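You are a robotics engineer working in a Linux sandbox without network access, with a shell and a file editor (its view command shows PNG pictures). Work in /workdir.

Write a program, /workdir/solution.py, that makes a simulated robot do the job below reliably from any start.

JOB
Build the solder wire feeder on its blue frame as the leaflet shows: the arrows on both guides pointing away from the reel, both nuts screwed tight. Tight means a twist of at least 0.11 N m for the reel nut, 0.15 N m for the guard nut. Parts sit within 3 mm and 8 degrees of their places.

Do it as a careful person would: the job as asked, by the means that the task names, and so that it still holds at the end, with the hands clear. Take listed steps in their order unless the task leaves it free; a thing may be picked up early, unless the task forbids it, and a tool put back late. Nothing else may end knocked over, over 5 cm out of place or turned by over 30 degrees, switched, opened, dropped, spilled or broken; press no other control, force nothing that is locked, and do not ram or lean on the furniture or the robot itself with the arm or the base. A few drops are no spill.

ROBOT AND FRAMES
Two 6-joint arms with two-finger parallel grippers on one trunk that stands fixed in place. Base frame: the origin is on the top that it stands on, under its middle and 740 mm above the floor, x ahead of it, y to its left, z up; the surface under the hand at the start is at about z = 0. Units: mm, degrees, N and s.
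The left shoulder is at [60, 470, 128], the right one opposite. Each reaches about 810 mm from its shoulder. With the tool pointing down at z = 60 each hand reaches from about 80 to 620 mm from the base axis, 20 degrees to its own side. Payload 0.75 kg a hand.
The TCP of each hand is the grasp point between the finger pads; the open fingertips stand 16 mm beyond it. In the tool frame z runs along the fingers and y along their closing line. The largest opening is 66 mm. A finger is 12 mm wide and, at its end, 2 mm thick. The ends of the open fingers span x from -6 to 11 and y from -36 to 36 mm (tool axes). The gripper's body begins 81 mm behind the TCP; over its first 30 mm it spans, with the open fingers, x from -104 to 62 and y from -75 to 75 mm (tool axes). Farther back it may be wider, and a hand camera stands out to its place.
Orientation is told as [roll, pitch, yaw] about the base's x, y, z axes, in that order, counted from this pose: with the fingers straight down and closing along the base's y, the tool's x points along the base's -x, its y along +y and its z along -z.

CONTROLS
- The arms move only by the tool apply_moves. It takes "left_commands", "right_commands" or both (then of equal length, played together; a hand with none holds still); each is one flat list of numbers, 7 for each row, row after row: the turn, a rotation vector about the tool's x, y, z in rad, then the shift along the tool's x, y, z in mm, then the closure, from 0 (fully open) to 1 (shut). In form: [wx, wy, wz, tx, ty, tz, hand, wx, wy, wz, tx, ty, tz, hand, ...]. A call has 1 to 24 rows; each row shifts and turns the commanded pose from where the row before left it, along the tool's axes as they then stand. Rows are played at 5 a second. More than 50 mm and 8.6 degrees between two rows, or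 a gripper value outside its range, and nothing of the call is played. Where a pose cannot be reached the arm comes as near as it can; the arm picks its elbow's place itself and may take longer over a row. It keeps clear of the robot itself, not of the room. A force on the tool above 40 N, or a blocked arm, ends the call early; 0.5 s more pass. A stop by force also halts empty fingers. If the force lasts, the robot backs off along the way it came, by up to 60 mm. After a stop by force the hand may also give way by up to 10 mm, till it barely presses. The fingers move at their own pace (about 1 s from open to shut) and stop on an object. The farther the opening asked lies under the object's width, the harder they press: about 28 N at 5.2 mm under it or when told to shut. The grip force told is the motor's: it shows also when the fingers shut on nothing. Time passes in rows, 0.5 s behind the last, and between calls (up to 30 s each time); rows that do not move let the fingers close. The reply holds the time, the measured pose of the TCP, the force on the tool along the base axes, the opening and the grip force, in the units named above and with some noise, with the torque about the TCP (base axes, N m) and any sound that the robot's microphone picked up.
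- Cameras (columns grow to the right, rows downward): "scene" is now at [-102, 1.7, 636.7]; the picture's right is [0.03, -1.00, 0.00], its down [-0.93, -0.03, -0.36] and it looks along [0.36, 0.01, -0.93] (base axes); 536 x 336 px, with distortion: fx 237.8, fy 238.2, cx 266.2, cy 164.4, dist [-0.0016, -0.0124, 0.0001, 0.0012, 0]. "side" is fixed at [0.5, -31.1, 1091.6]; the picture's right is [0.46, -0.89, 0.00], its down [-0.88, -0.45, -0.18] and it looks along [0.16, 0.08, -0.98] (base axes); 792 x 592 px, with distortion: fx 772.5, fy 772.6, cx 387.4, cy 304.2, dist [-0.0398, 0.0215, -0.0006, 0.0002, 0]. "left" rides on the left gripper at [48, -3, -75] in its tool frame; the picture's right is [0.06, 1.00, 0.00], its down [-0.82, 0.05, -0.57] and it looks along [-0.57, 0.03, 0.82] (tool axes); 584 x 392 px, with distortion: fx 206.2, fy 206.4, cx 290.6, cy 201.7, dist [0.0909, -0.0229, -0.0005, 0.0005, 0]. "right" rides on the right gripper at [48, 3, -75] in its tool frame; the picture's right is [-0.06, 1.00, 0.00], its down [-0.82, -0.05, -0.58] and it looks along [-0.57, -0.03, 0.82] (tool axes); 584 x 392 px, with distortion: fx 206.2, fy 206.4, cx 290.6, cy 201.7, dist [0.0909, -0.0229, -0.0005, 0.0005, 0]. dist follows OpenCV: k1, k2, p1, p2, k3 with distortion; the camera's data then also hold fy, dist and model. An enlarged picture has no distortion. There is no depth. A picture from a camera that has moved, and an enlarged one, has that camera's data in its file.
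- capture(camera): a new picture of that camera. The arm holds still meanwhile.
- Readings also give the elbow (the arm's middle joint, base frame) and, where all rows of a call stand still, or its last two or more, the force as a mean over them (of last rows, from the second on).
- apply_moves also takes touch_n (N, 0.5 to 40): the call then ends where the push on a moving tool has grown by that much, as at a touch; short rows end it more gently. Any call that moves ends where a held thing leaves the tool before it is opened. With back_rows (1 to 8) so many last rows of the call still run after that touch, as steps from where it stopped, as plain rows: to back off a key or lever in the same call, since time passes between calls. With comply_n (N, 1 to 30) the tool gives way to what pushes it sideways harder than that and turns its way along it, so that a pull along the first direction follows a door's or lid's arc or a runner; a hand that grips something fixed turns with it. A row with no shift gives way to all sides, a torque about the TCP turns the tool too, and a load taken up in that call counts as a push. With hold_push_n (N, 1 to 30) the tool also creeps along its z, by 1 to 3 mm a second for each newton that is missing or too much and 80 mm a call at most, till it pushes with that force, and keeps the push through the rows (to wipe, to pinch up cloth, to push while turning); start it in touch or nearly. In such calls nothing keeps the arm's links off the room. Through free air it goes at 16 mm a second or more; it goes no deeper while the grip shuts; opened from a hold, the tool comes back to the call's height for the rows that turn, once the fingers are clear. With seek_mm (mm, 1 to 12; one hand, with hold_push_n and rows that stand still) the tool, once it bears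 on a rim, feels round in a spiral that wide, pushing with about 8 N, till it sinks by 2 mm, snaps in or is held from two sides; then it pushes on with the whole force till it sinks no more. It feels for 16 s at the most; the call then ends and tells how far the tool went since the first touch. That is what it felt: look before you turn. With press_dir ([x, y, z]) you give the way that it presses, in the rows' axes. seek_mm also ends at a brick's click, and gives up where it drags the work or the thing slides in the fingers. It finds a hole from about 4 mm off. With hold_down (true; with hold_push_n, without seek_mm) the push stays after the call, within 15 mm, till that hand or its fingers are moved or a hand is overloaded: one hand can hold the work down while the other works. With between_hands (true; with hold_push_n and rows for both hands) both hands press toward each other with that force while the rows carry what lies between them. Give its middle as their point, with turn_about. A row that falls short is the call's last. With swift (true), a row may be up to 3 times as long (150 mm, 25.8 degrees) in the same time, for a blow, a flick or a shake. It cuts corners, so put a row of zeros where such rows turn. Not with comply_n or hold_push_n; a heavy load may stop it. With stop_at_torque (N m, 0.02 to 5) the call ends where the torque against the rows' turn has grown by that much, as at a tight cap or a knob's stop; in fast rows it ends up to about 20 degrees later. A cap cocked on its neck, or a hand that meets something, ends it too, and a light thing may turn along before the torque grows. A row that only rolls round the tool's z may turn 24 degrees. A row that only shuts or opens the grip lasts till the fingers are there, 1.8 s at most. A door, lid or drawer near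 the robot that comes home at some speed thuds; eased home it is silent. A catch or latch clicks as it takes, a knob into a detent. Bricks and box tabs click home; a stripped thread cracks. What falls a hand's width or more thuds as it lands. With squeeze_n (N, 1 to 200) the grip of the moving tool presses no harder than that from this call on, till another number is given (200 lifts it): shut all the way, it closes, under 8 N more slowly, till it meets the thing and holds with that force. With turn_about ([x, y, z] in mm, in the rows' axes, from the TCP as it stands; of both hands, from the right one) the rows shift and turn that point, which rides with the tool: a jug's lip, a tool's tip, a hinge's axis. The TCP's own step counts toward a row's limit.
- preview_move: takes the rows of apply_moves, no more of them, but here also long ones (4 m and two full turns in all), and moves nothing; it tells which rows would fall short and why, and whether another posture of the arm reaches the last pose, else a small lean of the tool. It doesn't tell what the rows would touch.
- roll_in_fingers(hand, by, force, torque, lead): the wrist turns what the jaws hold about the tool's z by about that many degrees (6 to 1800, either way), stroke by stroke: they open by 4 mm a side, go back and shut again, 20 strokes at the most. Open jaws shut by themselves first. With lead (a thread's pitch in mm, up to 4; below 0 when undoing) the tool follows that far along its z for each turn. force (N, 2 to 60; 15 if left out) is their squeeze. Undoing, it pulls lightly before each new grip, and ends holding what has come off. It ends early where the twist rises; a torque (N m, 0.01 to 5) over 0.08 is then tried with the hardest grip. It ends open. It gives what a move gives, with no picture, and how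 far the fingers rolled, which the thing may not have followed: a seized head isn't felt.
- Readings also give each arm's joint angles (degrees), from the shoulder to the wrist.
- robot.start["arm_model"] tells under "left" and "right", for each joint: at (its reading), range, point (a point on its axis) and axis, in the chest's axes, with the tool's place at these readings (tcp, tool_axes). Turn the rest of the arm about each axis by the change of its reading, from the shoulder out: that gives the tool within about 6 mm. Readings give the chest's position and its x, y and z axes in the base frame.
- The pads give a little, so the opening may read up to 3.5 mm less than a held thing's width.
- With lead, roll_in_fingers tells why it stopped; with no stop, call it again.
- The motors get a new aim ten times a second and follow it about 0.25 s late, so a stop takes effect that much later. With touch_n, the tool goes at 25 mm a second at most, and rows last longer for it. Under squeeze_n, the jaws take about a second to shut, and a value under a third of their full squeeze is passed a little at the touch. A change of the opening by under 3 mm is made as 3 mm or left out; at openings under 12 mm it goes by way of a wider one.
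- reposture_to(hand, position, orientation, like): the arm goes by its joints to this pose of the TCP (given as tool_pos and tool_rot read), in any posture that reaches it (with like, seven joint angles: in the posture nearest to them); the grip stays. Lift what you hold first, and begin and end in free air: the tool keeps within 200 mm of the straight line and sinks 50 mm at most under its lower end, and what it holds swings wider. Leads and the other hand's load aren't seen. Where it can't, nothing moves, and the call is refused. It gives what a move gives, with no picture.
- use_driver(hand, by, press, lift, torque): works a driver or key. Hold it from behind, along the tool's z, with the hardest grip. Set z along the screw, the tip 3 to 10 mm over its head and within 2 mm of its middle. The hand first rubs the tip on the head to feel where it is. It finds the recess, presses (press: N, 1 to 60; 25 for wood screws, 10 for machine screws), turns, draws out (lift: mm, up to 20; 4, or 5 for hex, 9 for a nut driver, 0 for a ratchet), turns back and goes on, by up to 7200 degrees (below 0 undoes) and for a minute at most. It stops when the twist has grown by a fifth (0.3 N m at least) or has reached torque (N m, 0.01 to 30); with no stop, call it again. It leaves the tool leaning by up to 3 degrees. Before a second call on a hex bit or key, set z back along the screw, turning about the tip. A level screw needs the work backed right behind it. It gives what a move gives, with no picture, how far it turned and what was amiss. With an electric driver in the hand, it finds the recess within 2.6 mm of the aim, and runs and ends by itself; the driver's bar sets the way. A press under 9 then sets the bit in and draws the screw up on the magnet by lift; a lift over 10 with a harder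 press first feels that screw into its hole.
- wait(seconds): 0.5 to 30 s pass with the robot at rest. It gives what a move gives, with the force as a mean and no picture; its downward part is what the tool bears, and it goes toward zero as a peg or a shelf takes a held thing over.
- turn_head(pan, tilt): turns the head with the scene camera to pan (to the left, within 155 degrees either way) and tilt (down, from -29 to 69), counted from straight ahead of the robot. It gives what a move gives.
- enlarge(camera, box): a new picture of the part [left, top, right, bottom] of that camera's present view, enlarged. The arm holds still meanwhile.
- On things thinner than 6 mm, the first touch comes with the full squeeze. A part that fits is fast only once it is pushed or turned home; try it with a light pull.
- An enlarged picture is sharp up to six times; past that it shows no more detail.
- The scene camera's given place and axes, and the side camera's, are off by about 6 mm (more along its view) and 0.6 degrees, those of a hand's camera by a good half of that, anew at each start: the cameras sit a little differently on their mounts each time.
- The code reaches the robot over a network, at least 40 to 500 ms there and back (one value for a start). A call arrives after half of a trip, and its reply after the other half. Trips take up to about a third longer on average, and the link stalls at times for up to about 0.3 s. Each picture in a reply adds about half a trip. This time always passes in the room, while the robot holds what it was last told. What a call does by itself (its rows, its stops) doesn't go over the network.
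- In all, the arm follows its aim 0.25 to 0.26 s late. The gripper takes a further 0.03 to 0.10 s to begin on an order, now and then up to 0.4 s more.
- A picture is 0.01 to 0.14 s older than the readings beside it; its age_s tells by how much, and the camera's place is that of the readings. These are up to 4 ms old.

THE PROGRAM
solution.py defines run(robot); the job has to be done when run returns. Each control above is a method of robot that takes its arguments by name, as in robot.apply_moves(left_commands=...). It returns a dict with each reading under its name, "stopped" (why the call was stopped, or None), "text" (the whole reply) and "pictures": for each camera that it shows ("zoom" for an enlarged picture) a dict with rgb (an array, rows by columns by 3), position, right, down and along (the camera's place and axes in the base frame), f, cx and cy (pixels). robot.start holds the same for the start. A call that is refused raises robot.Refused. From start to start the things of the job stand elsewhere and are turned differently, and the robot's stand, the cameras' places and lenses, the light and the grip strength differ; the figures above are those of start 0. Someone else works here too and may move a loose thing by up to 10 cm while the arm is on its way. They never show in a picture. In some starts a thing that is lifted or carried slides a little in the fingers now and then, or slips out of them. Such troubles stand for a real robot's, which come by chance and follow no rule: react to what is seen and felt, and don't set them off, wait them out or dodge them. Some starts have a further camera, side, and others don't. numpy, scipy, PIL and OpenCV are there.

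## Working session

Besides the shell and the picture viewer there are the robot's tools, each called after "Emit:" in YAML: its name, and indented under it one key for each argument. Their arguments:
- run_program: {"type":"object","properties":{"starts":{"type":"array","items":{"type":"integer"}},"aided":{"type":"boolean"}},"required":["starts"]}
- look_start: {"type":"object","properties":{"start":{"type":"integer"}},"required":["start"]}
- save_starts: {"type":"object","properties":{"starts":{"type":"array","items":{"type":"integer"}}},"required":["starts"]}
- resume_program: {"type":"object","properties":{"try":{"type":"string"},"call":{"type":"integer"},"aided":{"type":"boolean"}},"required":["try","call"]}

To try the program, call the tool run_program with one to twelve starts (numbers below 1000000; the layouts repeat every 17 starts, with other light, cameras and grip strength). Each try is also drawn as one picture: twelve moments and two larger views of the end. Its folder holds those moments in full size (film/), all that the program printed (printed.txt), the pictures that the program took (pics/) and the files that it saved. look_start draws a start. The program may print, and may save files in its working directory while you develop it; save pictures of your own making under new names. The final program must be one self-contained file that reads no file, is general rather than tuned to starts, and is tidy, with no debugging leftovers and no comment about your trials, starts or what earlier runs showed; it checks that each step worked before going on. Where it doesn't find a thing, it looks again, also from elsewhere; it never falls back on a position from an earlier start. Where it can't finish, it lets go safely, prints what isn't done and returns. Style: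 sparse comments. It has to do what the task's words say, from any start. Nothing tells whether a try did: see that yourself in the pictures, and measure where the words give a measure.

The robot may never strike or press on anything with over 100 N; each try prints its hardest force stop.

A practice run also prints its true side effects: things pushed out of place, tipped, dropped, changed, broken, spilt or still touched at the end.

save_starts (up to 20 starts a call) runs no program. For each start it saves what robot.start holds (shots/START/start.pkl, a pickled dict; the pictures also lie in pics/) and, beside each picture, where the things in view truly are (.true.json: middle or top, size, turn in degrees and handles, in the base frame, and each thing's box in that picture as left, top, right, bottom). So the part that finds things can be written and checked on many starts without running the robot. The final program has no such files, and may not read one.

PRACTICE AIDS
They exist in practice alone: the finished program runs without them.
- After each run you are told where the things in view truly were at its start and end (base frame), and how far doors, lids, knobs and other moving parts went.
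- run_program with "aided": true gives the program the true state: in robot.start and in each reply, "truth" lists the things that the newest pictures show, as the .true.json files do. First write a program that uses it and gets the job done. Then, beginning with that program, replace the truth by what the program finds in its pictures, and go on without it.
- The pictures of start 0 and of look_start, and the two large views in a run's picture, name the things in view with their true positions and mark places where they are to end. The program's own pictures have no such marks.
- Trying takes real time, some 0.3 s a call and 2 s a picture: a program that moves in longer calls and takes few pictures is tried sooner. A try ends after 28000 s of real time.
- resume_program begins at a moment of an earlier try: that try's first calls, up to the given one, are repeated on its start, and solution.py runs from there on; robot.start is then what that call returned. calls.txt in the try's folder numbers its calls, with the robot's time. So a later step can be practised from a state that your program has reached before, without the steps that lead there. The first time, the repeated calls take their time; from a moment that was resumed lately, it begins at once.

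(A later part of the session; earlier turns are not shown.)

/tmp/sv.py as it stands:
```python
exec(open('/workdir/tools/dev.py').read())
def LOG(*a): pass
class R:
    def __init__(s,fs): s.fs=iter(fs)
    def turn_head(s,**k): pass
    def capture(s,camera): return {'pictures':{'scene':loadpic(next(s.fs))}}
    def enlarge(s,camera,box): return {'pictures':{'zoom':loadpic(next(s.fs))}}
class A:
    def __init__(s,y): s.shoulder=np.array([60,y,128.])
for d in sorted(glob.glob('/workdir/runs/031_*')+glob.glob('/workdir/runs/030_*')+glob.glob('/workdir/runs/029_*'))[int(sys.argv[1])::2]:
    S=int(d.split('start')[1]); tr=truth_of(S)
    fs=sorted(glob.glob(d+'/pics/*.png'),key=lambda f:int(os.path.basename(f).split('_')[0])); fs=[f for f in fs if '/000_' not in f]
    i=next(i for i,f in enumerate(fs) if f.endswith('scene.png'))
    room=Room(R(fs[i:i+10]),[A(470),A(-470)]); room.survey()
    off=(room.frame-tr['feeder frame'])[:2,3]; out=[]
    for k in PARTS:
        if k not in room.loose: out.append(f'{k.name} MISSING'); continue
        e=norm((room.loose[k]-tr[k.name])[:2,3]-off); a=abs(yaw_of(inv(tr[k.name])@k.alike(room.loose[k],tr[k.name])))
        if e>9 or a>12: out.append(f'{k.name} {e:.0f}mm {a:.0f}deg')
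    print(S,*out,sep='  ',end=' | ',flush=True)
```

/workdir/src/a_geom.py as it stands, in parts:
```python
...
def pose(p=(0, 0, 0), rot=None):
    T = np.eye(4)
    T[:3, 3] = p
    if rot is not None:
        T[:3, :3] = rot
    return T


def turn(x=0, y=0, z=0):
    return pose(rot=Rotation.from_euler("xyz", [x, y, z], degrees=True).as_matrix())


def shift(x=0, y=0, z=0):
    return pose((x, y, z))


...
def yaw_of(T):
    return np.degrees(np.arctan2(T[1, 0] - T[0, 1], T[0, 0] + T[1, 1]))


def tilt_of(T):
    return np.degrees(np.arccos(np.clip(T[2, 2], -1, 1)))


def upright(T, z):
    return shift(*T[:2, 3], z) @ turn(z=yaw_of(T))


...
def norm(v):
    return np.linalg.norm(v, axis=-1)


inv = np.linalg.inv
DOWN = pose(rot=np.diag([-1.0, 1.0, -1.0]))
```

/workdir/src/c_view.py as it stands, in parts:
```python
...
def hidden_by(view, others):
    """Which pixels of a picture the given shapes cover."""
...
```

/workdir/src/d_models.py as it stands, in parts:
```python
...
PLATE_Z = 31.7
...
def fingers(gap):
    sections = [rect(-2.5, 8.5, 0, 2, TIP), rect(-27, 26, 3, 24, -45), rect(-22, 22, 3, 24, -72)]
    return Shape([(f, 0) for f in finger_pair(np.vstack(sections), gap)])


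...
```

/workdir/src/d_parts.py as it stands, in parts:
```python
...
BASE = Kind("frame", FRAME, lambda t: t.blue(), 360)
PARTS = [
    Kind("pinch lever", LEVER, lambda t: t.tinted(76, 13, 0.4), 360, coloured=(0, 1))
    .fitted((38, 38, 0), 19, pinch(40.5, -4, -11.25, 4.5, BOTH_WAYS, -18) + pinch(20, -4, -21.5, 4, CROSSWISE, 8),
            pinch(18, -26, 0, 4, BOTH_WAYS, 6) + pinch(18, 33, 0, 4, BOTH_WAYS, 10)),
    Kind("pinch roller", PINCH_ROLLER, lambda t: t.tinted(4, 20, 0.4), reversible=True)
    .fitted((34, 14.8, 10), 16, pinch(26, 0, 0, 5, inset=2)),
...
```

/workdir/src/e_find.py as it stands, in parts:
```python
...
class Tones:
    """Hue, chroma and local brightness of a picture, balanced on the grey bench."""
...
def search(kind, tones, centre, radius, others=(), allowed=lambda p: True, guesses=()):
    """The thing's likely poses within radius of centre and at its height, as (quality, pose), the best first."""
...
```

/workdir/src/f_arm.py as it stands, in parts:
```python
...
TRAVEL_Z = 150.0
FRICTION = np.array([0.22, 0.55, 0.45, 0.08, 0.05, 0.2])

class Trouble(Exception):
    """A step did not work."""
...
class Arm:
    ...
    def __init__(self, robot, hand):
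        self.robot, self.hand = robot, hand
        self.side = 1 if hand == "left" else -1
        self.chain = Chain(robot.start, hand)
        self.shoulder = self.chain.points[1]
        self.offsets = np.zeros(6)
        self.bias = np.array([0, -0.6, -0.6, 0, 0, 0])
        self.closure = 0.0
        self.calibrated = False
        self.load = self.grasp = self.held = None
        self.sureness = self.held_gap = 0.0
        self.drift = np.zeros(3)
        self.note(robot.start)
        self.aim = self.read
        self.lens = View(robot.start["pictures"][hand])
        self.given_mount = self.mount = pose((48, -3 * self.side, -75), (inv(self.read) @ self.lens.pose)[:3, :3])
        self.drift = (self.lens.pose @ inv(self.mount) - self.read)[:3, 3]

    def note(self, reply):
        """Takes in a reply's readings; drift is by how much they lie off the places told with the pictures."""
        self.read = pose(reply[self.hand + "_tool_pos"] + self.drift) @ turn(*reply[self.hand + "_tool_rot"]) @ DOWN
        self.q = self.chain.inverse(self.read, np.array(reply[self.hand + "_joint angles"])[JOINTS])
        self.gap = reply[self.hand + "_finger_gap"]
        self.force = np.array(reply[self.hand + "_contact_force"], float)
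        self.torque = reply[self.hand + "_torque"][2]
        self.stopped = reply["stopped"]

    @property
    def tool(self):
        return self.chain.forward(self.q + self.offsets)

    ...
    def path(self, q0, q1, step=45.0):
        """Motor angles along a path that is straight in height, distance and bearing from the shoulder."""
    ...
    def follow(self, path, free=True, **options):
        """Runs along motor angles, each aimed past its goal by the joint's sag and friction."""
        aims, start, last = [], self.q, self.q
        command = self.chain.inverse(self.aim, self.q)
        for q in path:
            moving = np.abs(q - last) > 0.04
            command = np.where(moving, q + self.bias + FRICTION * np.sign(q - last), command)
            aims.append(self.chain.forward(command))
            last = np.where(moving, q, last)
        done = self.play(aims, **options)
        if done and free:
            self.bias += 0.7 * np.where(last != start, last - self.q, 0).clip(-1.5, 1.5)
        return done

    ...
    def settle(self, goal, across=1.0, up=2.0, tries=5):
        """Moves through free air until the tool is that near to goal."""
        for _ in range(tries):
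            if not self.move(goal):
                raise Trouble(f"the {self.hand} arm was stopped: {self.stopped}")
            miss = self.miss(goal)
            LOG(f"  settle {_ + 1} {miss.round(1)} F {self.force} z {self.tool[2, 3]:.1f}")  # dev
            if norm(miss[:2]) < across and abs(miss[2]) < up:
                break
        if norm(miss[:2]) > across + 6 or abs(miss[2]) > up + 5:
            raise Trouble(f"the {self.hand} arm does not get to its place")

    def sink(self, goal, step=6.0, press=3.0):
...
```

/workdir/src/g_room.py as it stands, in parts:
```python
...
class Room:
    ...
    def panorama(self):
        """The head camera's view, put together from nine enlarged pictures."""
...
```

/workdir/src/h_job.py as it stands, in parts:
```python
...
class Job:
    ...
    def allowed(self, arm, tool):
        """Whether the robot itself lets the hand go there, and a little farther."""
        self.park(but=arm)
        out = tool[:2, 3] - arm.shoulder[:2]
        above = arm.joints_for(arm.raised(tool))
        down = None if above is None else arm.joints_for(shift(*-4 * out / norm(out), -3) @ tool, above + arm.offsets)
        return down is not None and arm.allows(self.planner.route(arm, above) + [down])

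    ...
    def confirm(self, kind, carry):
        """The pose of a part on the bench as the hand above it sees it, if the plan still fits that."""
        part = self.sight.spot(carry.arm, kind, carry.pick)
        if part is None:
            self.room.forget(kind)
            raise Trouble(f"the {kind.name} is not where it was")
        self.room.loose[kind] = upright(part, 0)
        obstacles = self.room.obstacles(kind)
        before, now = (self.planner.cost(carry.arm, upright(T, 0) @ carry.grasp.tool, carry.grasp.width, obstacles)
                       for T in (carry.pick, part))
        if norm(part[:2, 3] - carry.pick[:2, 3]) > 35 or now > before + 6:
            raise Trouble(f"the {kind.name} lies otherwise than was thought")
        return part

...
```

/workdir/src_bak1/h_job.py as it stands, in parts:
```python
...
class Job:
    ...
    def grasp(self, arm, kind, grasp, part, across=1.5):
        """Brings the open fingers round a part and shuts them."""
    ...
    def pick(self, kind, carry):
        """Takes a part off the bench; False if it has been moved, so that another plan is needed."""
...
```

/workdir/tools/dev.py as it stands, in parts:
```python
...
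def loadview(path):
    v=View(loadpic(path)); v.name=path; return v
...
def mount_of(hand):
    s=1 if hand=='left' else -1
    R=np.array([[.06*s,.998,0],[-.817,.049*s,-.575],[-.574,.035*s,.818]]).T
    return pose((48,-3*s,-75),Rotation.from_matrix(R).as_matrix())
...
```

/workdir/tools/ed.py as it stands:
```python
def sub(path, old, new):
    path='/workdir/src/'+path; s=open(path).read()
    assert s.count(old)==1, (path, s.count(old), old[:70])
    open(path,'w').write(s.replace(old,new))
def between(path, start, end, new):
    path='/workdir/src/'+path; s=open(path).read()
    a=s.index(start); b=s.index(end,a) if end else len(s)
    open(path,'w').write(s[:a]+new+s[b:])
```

View /tmp/m.png

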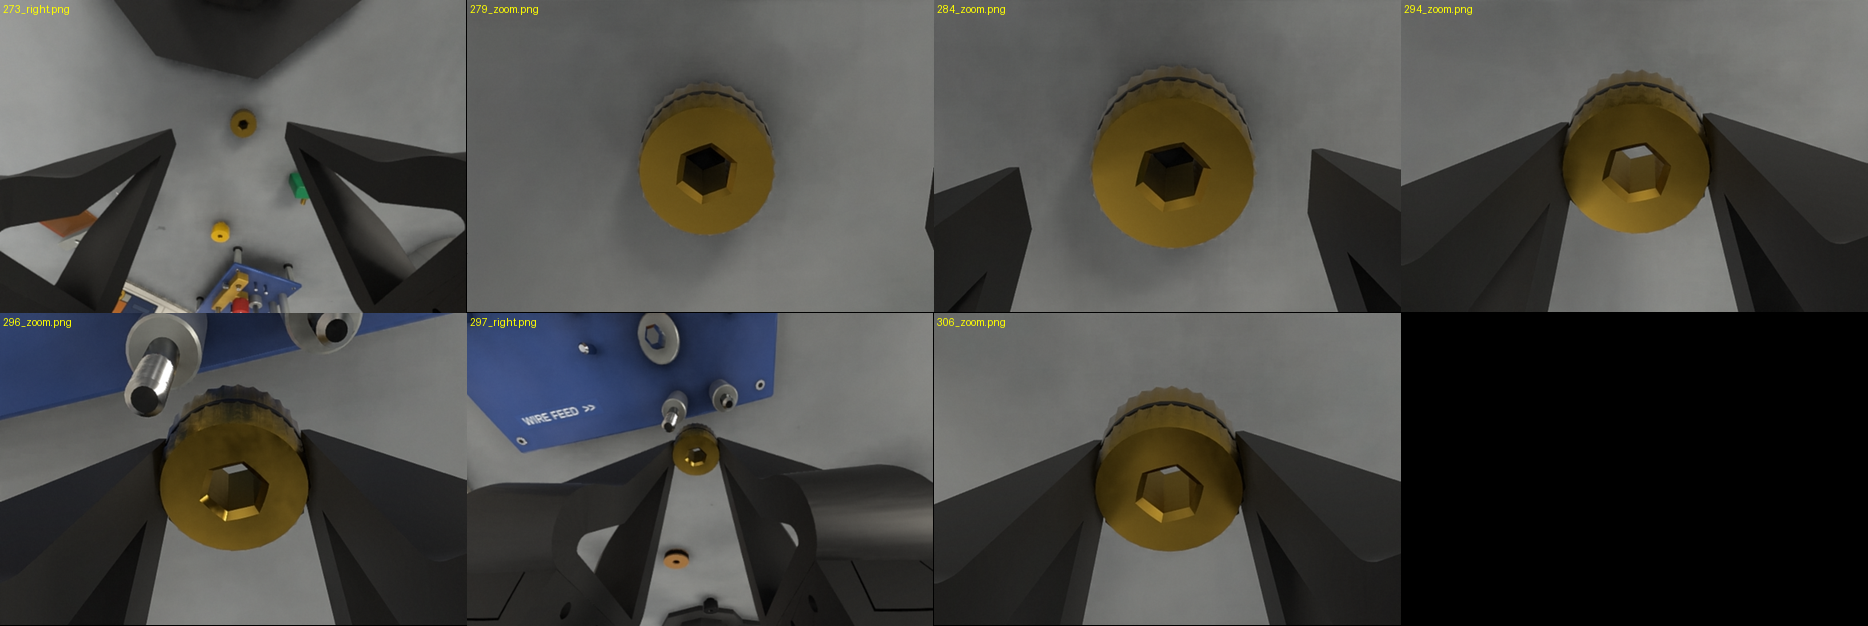

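```bash
cd /workdir; cat > /tmp/k1.py <<'E'
exec(open('/tmp/sv.py').read().split('for d in sorted')[0])
d='/workdir/runs/035_start88'
fs=sorted(glob.glob(d+'/pics/*.png'),key=lambda f:int(os.path.basename(f).split('_')[0])); fs=[f for f in fs if '/000_' not in f]
for i,f in enumerate(fs):
    n=int(os.path.basename(f).split('_')[0])
    if f.endswith('scene.png') and n<600:
        room=Room(R(fs[i:i+10]),[A(470),A(-470)]); v=room.panorama()
        q,T=search(BASE,Tones(v),np.array([310,-80,PLATE_Z]),150)[0]; print(n,'survey',round(q,2),T[:2,3].round(),round(yaw_of(T)))
for f in fs:
    n=int(os.path.basename(f).split('_')[0])
    if 236<=n<320 and 'scene' not in f and not 259<=n<=268:
        v=loadview(f); tool=v.pose@inv(mount_of('right')); s=''
        if 'right' in f:
            cov=[(fingers(26),tool,1.5)]; r=search(BASE,Tones(v,hidden_by(v,cov)),np.array([310,-80,PLATE_Z]),150,cov)
            s=[(round(float(q),2),T[:3,3].round(),round(yaw_of(T))) for q,T in r[:1]]
        print(os.path.basename(f),tool[:3,3].round(),round(yaw_of(tool@DOWN)),round(tilt_of(tool@DOWN)),s)
print('seat',(shift(310,-78,31.7)@turn(z=-149)@PARTS[2].seat)[:3,3])
E
python3 /tmp/k1.py; head -c 600 runs/035_start88/pics/297_right.json
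```

```text
9 survey 0.94 [317. -74.] -149
74 survey 0.94 [317. -74.] -149
113 survey 0.94 [317. -74.] -149
172 survey 0.88 [317. -74.] -149
226 survey 0.88 [317. -74.] -149
259 survey 0.88 [317. -74.] -149
319 survey 0.85 [ 339. -101.] -144
521 survey 0.83 [ 338. -101.] -144
573 survey 0.79 [ 339. -101.] -144
241_right.png [ 128. -342.  149.] 70 2 [(0.8, array([300., -76.,  30.]), -148)]
243_zoom.png [ 132. -344.   70.] 47 2 
249_zoom.png [ 133. -342.   43.] 42 2 
273_right.png [ 133. -357.   95.] 60 6 [(0.6, array([303., -76.,  30.]), -148)]
279_zoom.png [ 130. -348.   68.] 53 3 
284_zoom.png [ 133. -342.   40.] 60 2 
294_zoom.png [ 133. -338.   43.] 61 2 
296_zoom.png [240. -43.  92.] 113 3 
297_right.png [241. -43.  92.] 113 3 [(0.79, array([312., -80.,  35.]), -148)]
306_zoom.png [188.  28.  50.] 80 2 
seat [274.98 -85.74  41.7 ]
{"position": [260.1, -86.8, 167.6], "right": [-0.9425, -0.3302, 0.0527], "down": [-0.2433, 0.7852, 0.5693], "along": [-0.2295, 0.5237, -0.8204], "f": 206.2, "cx": 290.6, "cy": 201.7, "fy": 206.4, "dist": [0.0909, -0.0229, -0.0005, 0.0005, 0], "model": "radial", "age_s": 0.024}
```

```bash
cd /workdir; python3 - <<'E'
import re,glob,numpy as np
np.set_printoptions(precision=1,suppress=True,linewidth=150)
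B=[];who=[]
for f in glob.glob('runs/0[23][7890]_*/log.txt'):
    for m in re.finditer(r'\[\s*(\d+).*?(parked|pressed).*?bias \[(.*?)\]',open(f).read()):
        B.append(np.array(m[3].split(),float)); who.append((f.split('/')[1],m[1],m[2]))
B=np.array(B); print(len(B)); print(np.percentile(B,[0,0.2,1,5,50,95,99,99.8,100],axis=0))
dev=np.abs(B-np.median(B,0)).max(1)
for i in np.argsort(-dev)[:14]: print(who[i],B[i])
E
grep -h "preview" runs/030_*/log.txt | head -3 | cut -c1-420; grep -l "does not get" runs/0[23]*/log.txt
```

```text
1450
[[ -3.6  -8.8  -6.9  -6.  -16.2  -8.4]
 [ -1.1  -2.2  -1.8  -1.1  -4.1  -1.4]
 [ -0.9  -1.6  -1.5  -1.   -0.5  -1. ]
 [ -0.6  -1.3  -1.1  -0.3  -0.3  -0.7]
 [ -0.1  -0.4  -0.5   0.    0.1  -0.1]
 [  0.8   0.1  -0.    0.2   0.5   0.7]
 [  1.2   0.8   0.1   0.3   0.9   1.8]
 [  2.    1.1   2.3   0.3   1.1   5.4]
 [  4.4   4.1   9.6   6.    4.8   8.3]]
('028_start3', '113', 'parked') [  1.9  -8.8   9.6  -3.5 -16.2   5.3]
('028_start3', '127', 'parked') [ 0.  -1.4  2.2 -0.  -8.9 -0. ]
('028_start6', '186', 'parked') [ 1.6 -6.   8.2 -6.  -8.1  8.3]
('028_start4', '89', 'parked') [ 0.2 -3.6  0.5  6.  -3.2 -8.4]
('028_start11', '131', 'parked') [ 2.7  4.1 -6.9 -0.5  4.8  6.6]
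('029_start59', '1469', 'parked') [-2.5 -2.   3.2 -1.4  0.4  5.9]
('029_start59', '1520', 'parked') [ 4.4  1.6 -3.1  0.6  0.7 -0.1]
('029_start59', '1447', 'parked') [ 4.   1.9 -2.7 -0.8 -3.7  1.1]
('030_start74', '863', 'parked') [-3.6 -0.4 -0.6  0.  -0.3  1.9]
('028_start7', '123', 'parked') [-1.1 -1.5  0.7 -0.   0.5  2.5]
('030_start71', '734', 'parked') [ 1.  -0.1 -0.4 -0.9  0.6  2.2]
('029_start62', '704', 'parked') [ 0.9 -0.4 -0.6 -1.   0.6  2.1]
('027_start41', '574', 'parked') [ 1.  -0.  -0.4 -0.8  0.5  2.1]
('027_start43', '627', 'parked') [ 1.1 -0.2 -0.3 -0.8  0.4  2.1]
[807 1094] preview left hand would fall short: row 10 (row 10: the arm would meet the robot's body; short by 21.0 mm and 0.0 degrees; no clear posture reaches the last pose from here; it does with the tool turned by [-11.0, 7.0, -7.0] degrees about the base axes)
[ 71   97] preview left hand would fall short: row 17 (row 17: the arm would meet the robot's body; short by 50.0 mm and 0.0 degrees; no clear posture reaches the last pose from here; it does with the tool turned by [-12.0, 28.0, 0.0] degrees about the base axes)
[ 71  102] preview left hand would fall short: row 10 (row 10: the arm would meet the robot's body; short by 82.0 mm and 2.0 degrees; no clear posture reaches the last pose from here)
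runs/024_start9/log.txt
runs/028_start3/log.txt
runs/028_start6/log.txt
runs/030_start68/log.txt
runs/030_start69/log.txt
```

```bash
cd /workdir; cat tools/build.py; grep -n "def TAP" -A45 tools/*.py exp/*.py | head -90; sed -n 205,232p runs/035_start88/calls.txt | awk '{printf "%s:%s:%s ", $1,$2,substr($4,1,3)}'
```

```text
import sys,glob
s=''.join(open(f).read() for f in sorted(glob.glob('/workdir/src/*.py')))
if 'final' in sys.argv: s=''.join(l for l in s.splitlines(True) if not l.rstrip().endswith('# dev'))
else: s+=open('/workdir/tools/devhooks.py').read()+''.join(open(f).read() for f in sys.argv[1:])
compile(s,'solution.py','exec'); open('/workdir/solution.py','w').write(s); print(len(s.splitlines()),'lines')
205:262.1:enl 206:262.3:enl 207:262.5:enl 208:262.8:enl 209:263.0:enl 210:263.2:enl 211:263.4:enl 212:274.6:pre 213:276.0:pre 214:276.1:pre 215:278.8:app 216:279.0:cap 217:280.7:app 218:280.8:enl 219:282.6:app 220:283.4:app 221:284.3:app 222:285.1:app 223:286.0:app 224:286.1:enl 225:287.4:app 226:288.2:app 227:289.1:app 228:289.9:app 229:290.8:app 230:293.3:app 231:294.4:rep 232:295.6:tur 
```

```bash
cd /workdir; cat > solution.py <<'E'
def run(robot):
    print({k: v for k, v in robot.start.items() if k.startswith("right") and k != "pictures"})
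    for row in ([0, 0, 0, 0, 0, 8, 0.3], [0, 0, 0, 0, 0, -40, 0.3], [0, 0, 0, -3, 0, 0, 0.3]):
        r = robot.apply_moves(right_commands=row)
        print(list(r), r["stopped"], "\n", r["text"][:1500])
E
```

```text
(no output)
```

Emit:
resume_program:
  try: "035_start88"
  call: 223

```text
start 88: the program ran to its end; ended at 289 s after 3 calls; force stops 0; side effects: none; picture: runs/036_start88/film.png
truly, at the start (base frame, mm): feeder frame middle [310.0, -78.0, 46.0], turned -149.0 degrees; cork brake disc middle [201.0, 192.0, 6.0], turned 56.0 degrees; wire reel middle [291.0, 222.0, 18.0], turned 39.0 degrees; pinch lever middle [397.0, 289.0, 13.0], turned -126.0 degrees; drive roller middle [132.0, -342.0, 8.0], turned -80.0 degrees; pinch roller middle [381.0, -221.0, 8.0], turned 172.0 degrees; inlet guide middle [302.0, -343.0, 14.0], turned -89.0 degrees; outlet guide middle [114.0, -239.0, 14.0], turned 56.0 degrees; roller guard middle [422.0, -361.0, 7.0], turned 173.0 degrees; reel nut middle [88.0, 335.0, 10.0], turned 153.0 degrees; guard nut middle [246.0, -226.0, 10.0], turned -122.0 degrees; corner bracket middle [567.0, 458.0, 22.0], turned -89.0 degrees; corner bracket middle [567.0, 510.0, 22.0], turned -93.0 degrees; corner bracket middle [568.0, 404.0, 22.0], turned -92.0 degrees; spare bracket bin middle [590.0, 460.0, 35.0], turned -88.0 degrees; corner bracket middle [610.0, 462.0, 22.0], turned -85.0 degrees
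truly, at the end (base frame, mm): feeder frame middle [310.0, -77.0, 46.0], turned -149.0 degrees; cork brake disc middle [201.0, 192.0, 6.0], turned 56.0 degrees; wire reel middle [291.0, 222.0, 18.0], turned 39.0 degrees; pinch lever middle [293.0, -123.0, 45.0], turned -149.0 degrees; drive roller middle [132.0, -342.0, 8.0], turned -80.0 degrees; pinch roller middle [289.0, -108.0, 50.0], turned -128.0 degrees; inlet guide middle [302.0, -343.0, 14.0], turned -89.0 degrees; outlet guide middle [114.0, -239.0, 14.0], turned 56.0 degrees; roller guard middle [422.0, -361.0, 7.0], turned 173.0 degrees; reel nut middle [88.0, 335.0, 10.0], turned 153.0 degrees; guard nut middle [246.0, -226.0, 10.0], turned -122.0 degrees
0], [0.0, 0.0, 1.0]]
head pan, tilt: [0.0, 68.7]
['stopped', 'text', 'time_s', 'left_tool_pos', 'left_tool_rot', 'left_contact_force', 'left_torque', 'left_finger_gap', 'left_finger_force', 'left_joint angles', 'left_elbow', 'right_tool_pos', 'right_tool_rot', 'right_contact_force', 'right_torque', 'right_finger_gap', 'right_finger_force', 'right_joint angles', 'right_elbow', "right joints allow a turn about the tool's z of", 'chest position', 'chest axes', 'head pan, tilt', 'pictures'] None 
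 time_s: 287.7
left_tool_pos: [219.0, 476.4, 318.0]
left_tool_rot: [-0.2, 0.7, 0.0]
left_contact_force: [-0.1, 0.2, -0.3]
left_torque: [0.02, 0.01, 0.02]
left_finger_gap: 56.6
left_finger_force: 0.1
left_joint angles: [-2.5, -34.0, 0.0, 103.0, 0.2, 111.8, -2.5]
left_elbow: [-57.9, 464.9, 410.1]
right_tool_pos: [130.3, -346.5, 75.6]
right_tool_rot: [1.1, 2.7, 41.5]
right_contact_force: [-0.9, -1.5, -2.8]
right_torque: [0.05, 0.0, 0.05]
right_finger_gap: 46.5
right_finger_force: 0.1
right_joint angles: [57.8, -33.8, 0.0, 150.6, 2.0, 65.6, 15.4]
right_elbow: [-3.1, -569.9, 409.9]
right joints allow a turn about the tool's z of: [160.0, -190.0]
chest position: [-0.1, -0.0, 127.9]
chest axes: [[1.0, 0.0, 0.0], [0.0, 1.0, 0.0], [0.0, 0.0, 1.0]]
head pan, tilt: [0.0, 68.7]
['stopped', 'text', 'time_s', 'left_tool_pos', 'left_tool_rot', 'left_contact_force', 'left_torque', 'left_finger_gap', 'left_finger_force', 'left_joint angles', 'left_elbow', 'right_tool_pos', 'right_tool_rot', 'right_contact_force', 'right_torque', 'right_finger_gap', 'right_finger_force', 'right_joint angles', 'right_elbow', "right joints allow a turn about the tool's z of", 'chest position', 'chest axes', 'head pan, tilt', 'pictures'] None 
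 time_s: 288.5
left_tool_pos: [219.0, 476.4, 318.0]
left_tool_rot: [-0.2, 0.7, 0.0]
left_contact_force: [0.0, 0.4, 0.0]
left_torque: [-0.01, 0.02, 0.0]
left_finger_gap: 56.6
left_finger_force: 0.0
left_joint angles: [-2.5, -34.0, 0.0, 103.0, 0.2, 111.8, -2.5]
left_elbow: [-57.9, 464.9, 410.1]
right_tool_pos: [132.1, -344.5, 78.5]
right_tool_rot: [1.1, 2.5, 41.4]
right_contact_force: [-2.0, -2.4, -1.9]
right_torque: [0.07, 0.0, -0.05]
right_finger_gap: 46.5
right_finger_force: 0.0
right_joint angles: [57.7, -33.7, 0.0, 150.0, 2.0, 65.9, 15.4]
right_elbow: [-2.8, -569.1, 410.8]
right joints allow a turn about the tool's z of: [160.0, -190.0]
chest position: [-0.1, -0.0, 127.9]
chest axes: [[1.0, 0.0, 0.0], [0.0, 1.0, 0.0], [0.0, 0.0, 1.0]]
head pan, tilt: [0.0, 68.7]
```

```bash
cd /workdir; cp /tmp/final_032.py solution.py; head -c 2600 runs/036_start88/printed.txt
```

```text
{'right_tool_pos': [132.9, -342.6, 42.9], 'right_tool_rot': [1.3, 1.6, 41.8], 'right_contact_force': [0.0, -0.1, 1.6], 'right_torque': [-0.05, -0.01, 0.09], 'right_finger_gap': 41.5, 'right_finger_force': 0.0, 'right_joint angles': [57.9, -28.6, 0.0, 154.9, 2.1, 54.9, 14.8], 'right_elbow': [12.1, -547.1, 419.9], "right joints allow a turn about the tool's z of": [0.0, -60.0]}
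['stopped', 'text', 'time_s', 'left_tool_pos', 'left_tool_rot', 'left_contact_force', 'left_torque', 'left_finger_gap', 'left_finger_force', 'left_joint angles', 'left_elbow', 'right_tool_pos', 'right_tool_rot', 'right_contact_force', 'right_torque', 'right_finger_gap', 'right_finger_force', 'right_joint angles', 'right_elbow', 'right hand out of reach, approached as far as the arm can', "right joints allow a turn about the tool's z of", 'chest position', 'chest axes', 'head pan, tilt', 'pictures'] None 
 time_s: 286.8
left_tool_pos: [219.0, 476.4, 318.0]
left_tool_rot: [-0.2, 0.7, 0.0]
left_contact_force: [-0.5, -1.1, 0.3]
left_torque: [0.04, -0.01, 0.0]
left_finger_gap: 56.6
left_finger_force: 0.0
left_joint angles: [-2.5, -34.0, 0.0, 103.0, 0.2, 111.8, -2.5]
left_elbow: [-57.9, 464.9, 410.1]
right_tool_pos: [132.8, -342.8, 42.2]
right_tool_rot: [1.3, 1.8, 41.4]
right_contact_force: [0.9, -0.7, 1.8]
right_torque: [-0.05, 0.03, 0.1]
right_finger_gap: 46.5
right_finger_force: 0.0
right_joint angles: [57.9, -28.3, 0.0, 154.9, 2.1, 54.9, 15.2]
right_elbow: [11.9, -546.1, 419.8]
right hand out of reach, approached as far as the arm can: row 1 (row 1: the arm would meet the robot's body; short by 8.0 mm and 0.0 degrees)
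right joints allow a turn about the tool's z of: [0.0, -60.0]
chest position: [-0.1, -0.0, 127.9]
chest axes: [[1.0, 0.0, 0.0], [0.0, 1.0, 0.0], [0.0, 0.0, 1.0]]
head pan, tilt: [0.0, 68.7]
['stopped', 'text', 'time_s', 'left_tool_pos', 'left_tool_rot', 'left_contact_force', 'left_torque', 'left_finger_gap', 'left_finger_force', 'left_joint angles', 'left_elbow', 'right_tool_pos', 'right_tool_rot', 'right_contact_force', 'right_torque', 'right_finger_gap', 'right_finger_force', 'right_joint angles', 'right_elbow', "right joints allow a turn about the tool's z of", 'chest position', 'chest axes', 'head pan, tilt', 'pictures'] None 
 time_s: 287.7
left_tool_pos: [219.0, 476.4, 318.0]
left_tool_rot: [-0.2, 0.7, 0.0]
left_contact_force: [-0.1, 0.2, -0.3]
left_torque: [0.02, 0.01, 0.02]
left_finger_gap: 56.6
left_finger_force: 0.1
left_joint angles: [-2.5, -34.0, 0.0, 103.0, 0.2, 111.8, -2.5]
left_elbow: [-57.9, 464.9, 410.1]
right_tool_pos: [130.3, -346.5, 75.6]
right_tool_r
```

```bash
cd /workdir; cat > /tmp/e5.py <<'E'
import sys; sys.path.insert(0,'/workdir/tools')
from ed import *
sub('f_arm.py','''FRICTION = np.array(''','''SAG = np.array([0, -0.6, -0.6, 0, 0, 0])
FRICTION = np.array(''')
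sub('f_arm.py','''        self.bias = np.array([0, -0.6, -0.6, 0, 0, 0])
''','''        self.bias = SAG
''')
sub('f_arm.py','''        self.stopped = reply["stopped"]
''','''        self.stopped = reply["stopped"]
        self.fell_short = f"{self.hand} hand out of reach" in reply["text"]
''')
sub('f_arm.py','''        if done and free:
            self.bias += 0.7 * np.where(last != start, last - self.q, 0).clip(-1.5, 1.5)
''','''        if done and free and not self.fell_short:
            lag = np.where(last != start, last - self.q, 0).clip(-1.5, 1.5)
            self.bias = np.clip(self.bias + 0.7 * lag, SAG - 2, SAG + 2)
''')
sub('f_arm.py','''            raise Trouble(f"the {self.hand} arm does not get to its place")
''','''            self.bias = SAG
            raise Trouble(f"the {self.hand} arm does not get to its place")
''')
sub('h_job.py','''        if norm(part[:2, 3] - carry.pick[:2, 3]) > 35 or now > before + 6:
''','''        moved = norm(part[:2, 3] - carry.pick[:2, 3])
        if moved > 35 or now > before + 6 or not self.allowed(carry.arm, upright(part, 0) @ carry.grasp.tool):
''')
E
python3 /tmp/e5.py; grep -n "bias" src/*.py | grep -v "# dev"; python3 tools/build.py final; python3 tools/lint.py | grep -v "unused local\|in top"; python3 /tmp/smoke.py 2>&1 | tail -3; python3 - <<'E'
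import pickle; s=pickle.load(open('/workdir/shots/0/start.pkl','rb')); print('text' in s, type(s['text']), s['stopped'])
E
grep -c "out of reach" runs/030_*/log.txt | head -3; grep -n "def miss\|def allowed" -A8 solution.py | tail -12
```

```text
src/f_arm.py:82:        self.bias = SAG
src/f_arm.py:192:            command = np.where(moving, q + self.bias + FRICTION * np.sign(q - last), command)
src/f_arm.py:198:            self.bias = np.clip(self.bias + 0.7 * lag, SAG - 2, SAG + 2)
src/f_arm.py:220:            self.bias = SAG
src/f_arm.py:247:        self.play([self.chain.forward(self.q + self.bias)])
1889 lines
unused globals ['run']
unknown attrs ['Refused', '_replace', 'apply_moves', 'arm', 'capture', 'enlarge', 'equations', 'final', 'pick', 'preview_move', 'reposture_to', 'simplices', 'start', 'turn_head', 'volume', 'width', 'x']
unused defs/attrs ['run']
long lines []
sweep [-158.  152.] -128
[]
/workdir/runs/024_start6/pics/469_right.png [(np.float64(1.09), array([ 403., -250.,   -2.])), (np.float64(1.09), array([ 403., -250.,   -2.]))] 0.6262459754943848
True <class 'str'> None
runs/030_start63/log.txt:0
runs/030_start64/log.txt:0
runs/030_start65/log.txt:0
1499-
1500-    def choose(self, kind):
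--
1645:        def miss():
1646-            return twist(inv(sight.frame @ seat) @ arm.tool @ arm.held)
1647-
1648-        sight.frame = self.room.frame
1649-        self.travel(arm, arm.raised(goal(kind.entry + 22)))
1650-        planned = self.planner.cost(arm, goal(0), arm.grasp.width, self.room.obstacles(kind), kind.entry + 12)
1651-        sight.inspect(arm, fresh=True)
1652-        if self.planner.cost(arm, goal(0), arm.grasp.width, self.room.obstacles(kind), kind.entry + 12) > max(planned, 25) + 25:
1653-            raise Trouble(f"the {kind.name} needs another grip")
```

```bash
cd /workdir; rm -rf src_bak8; cp -r src src_bak8; cp solution.py /tmp/final_037.py
```

```text
(no output)
```

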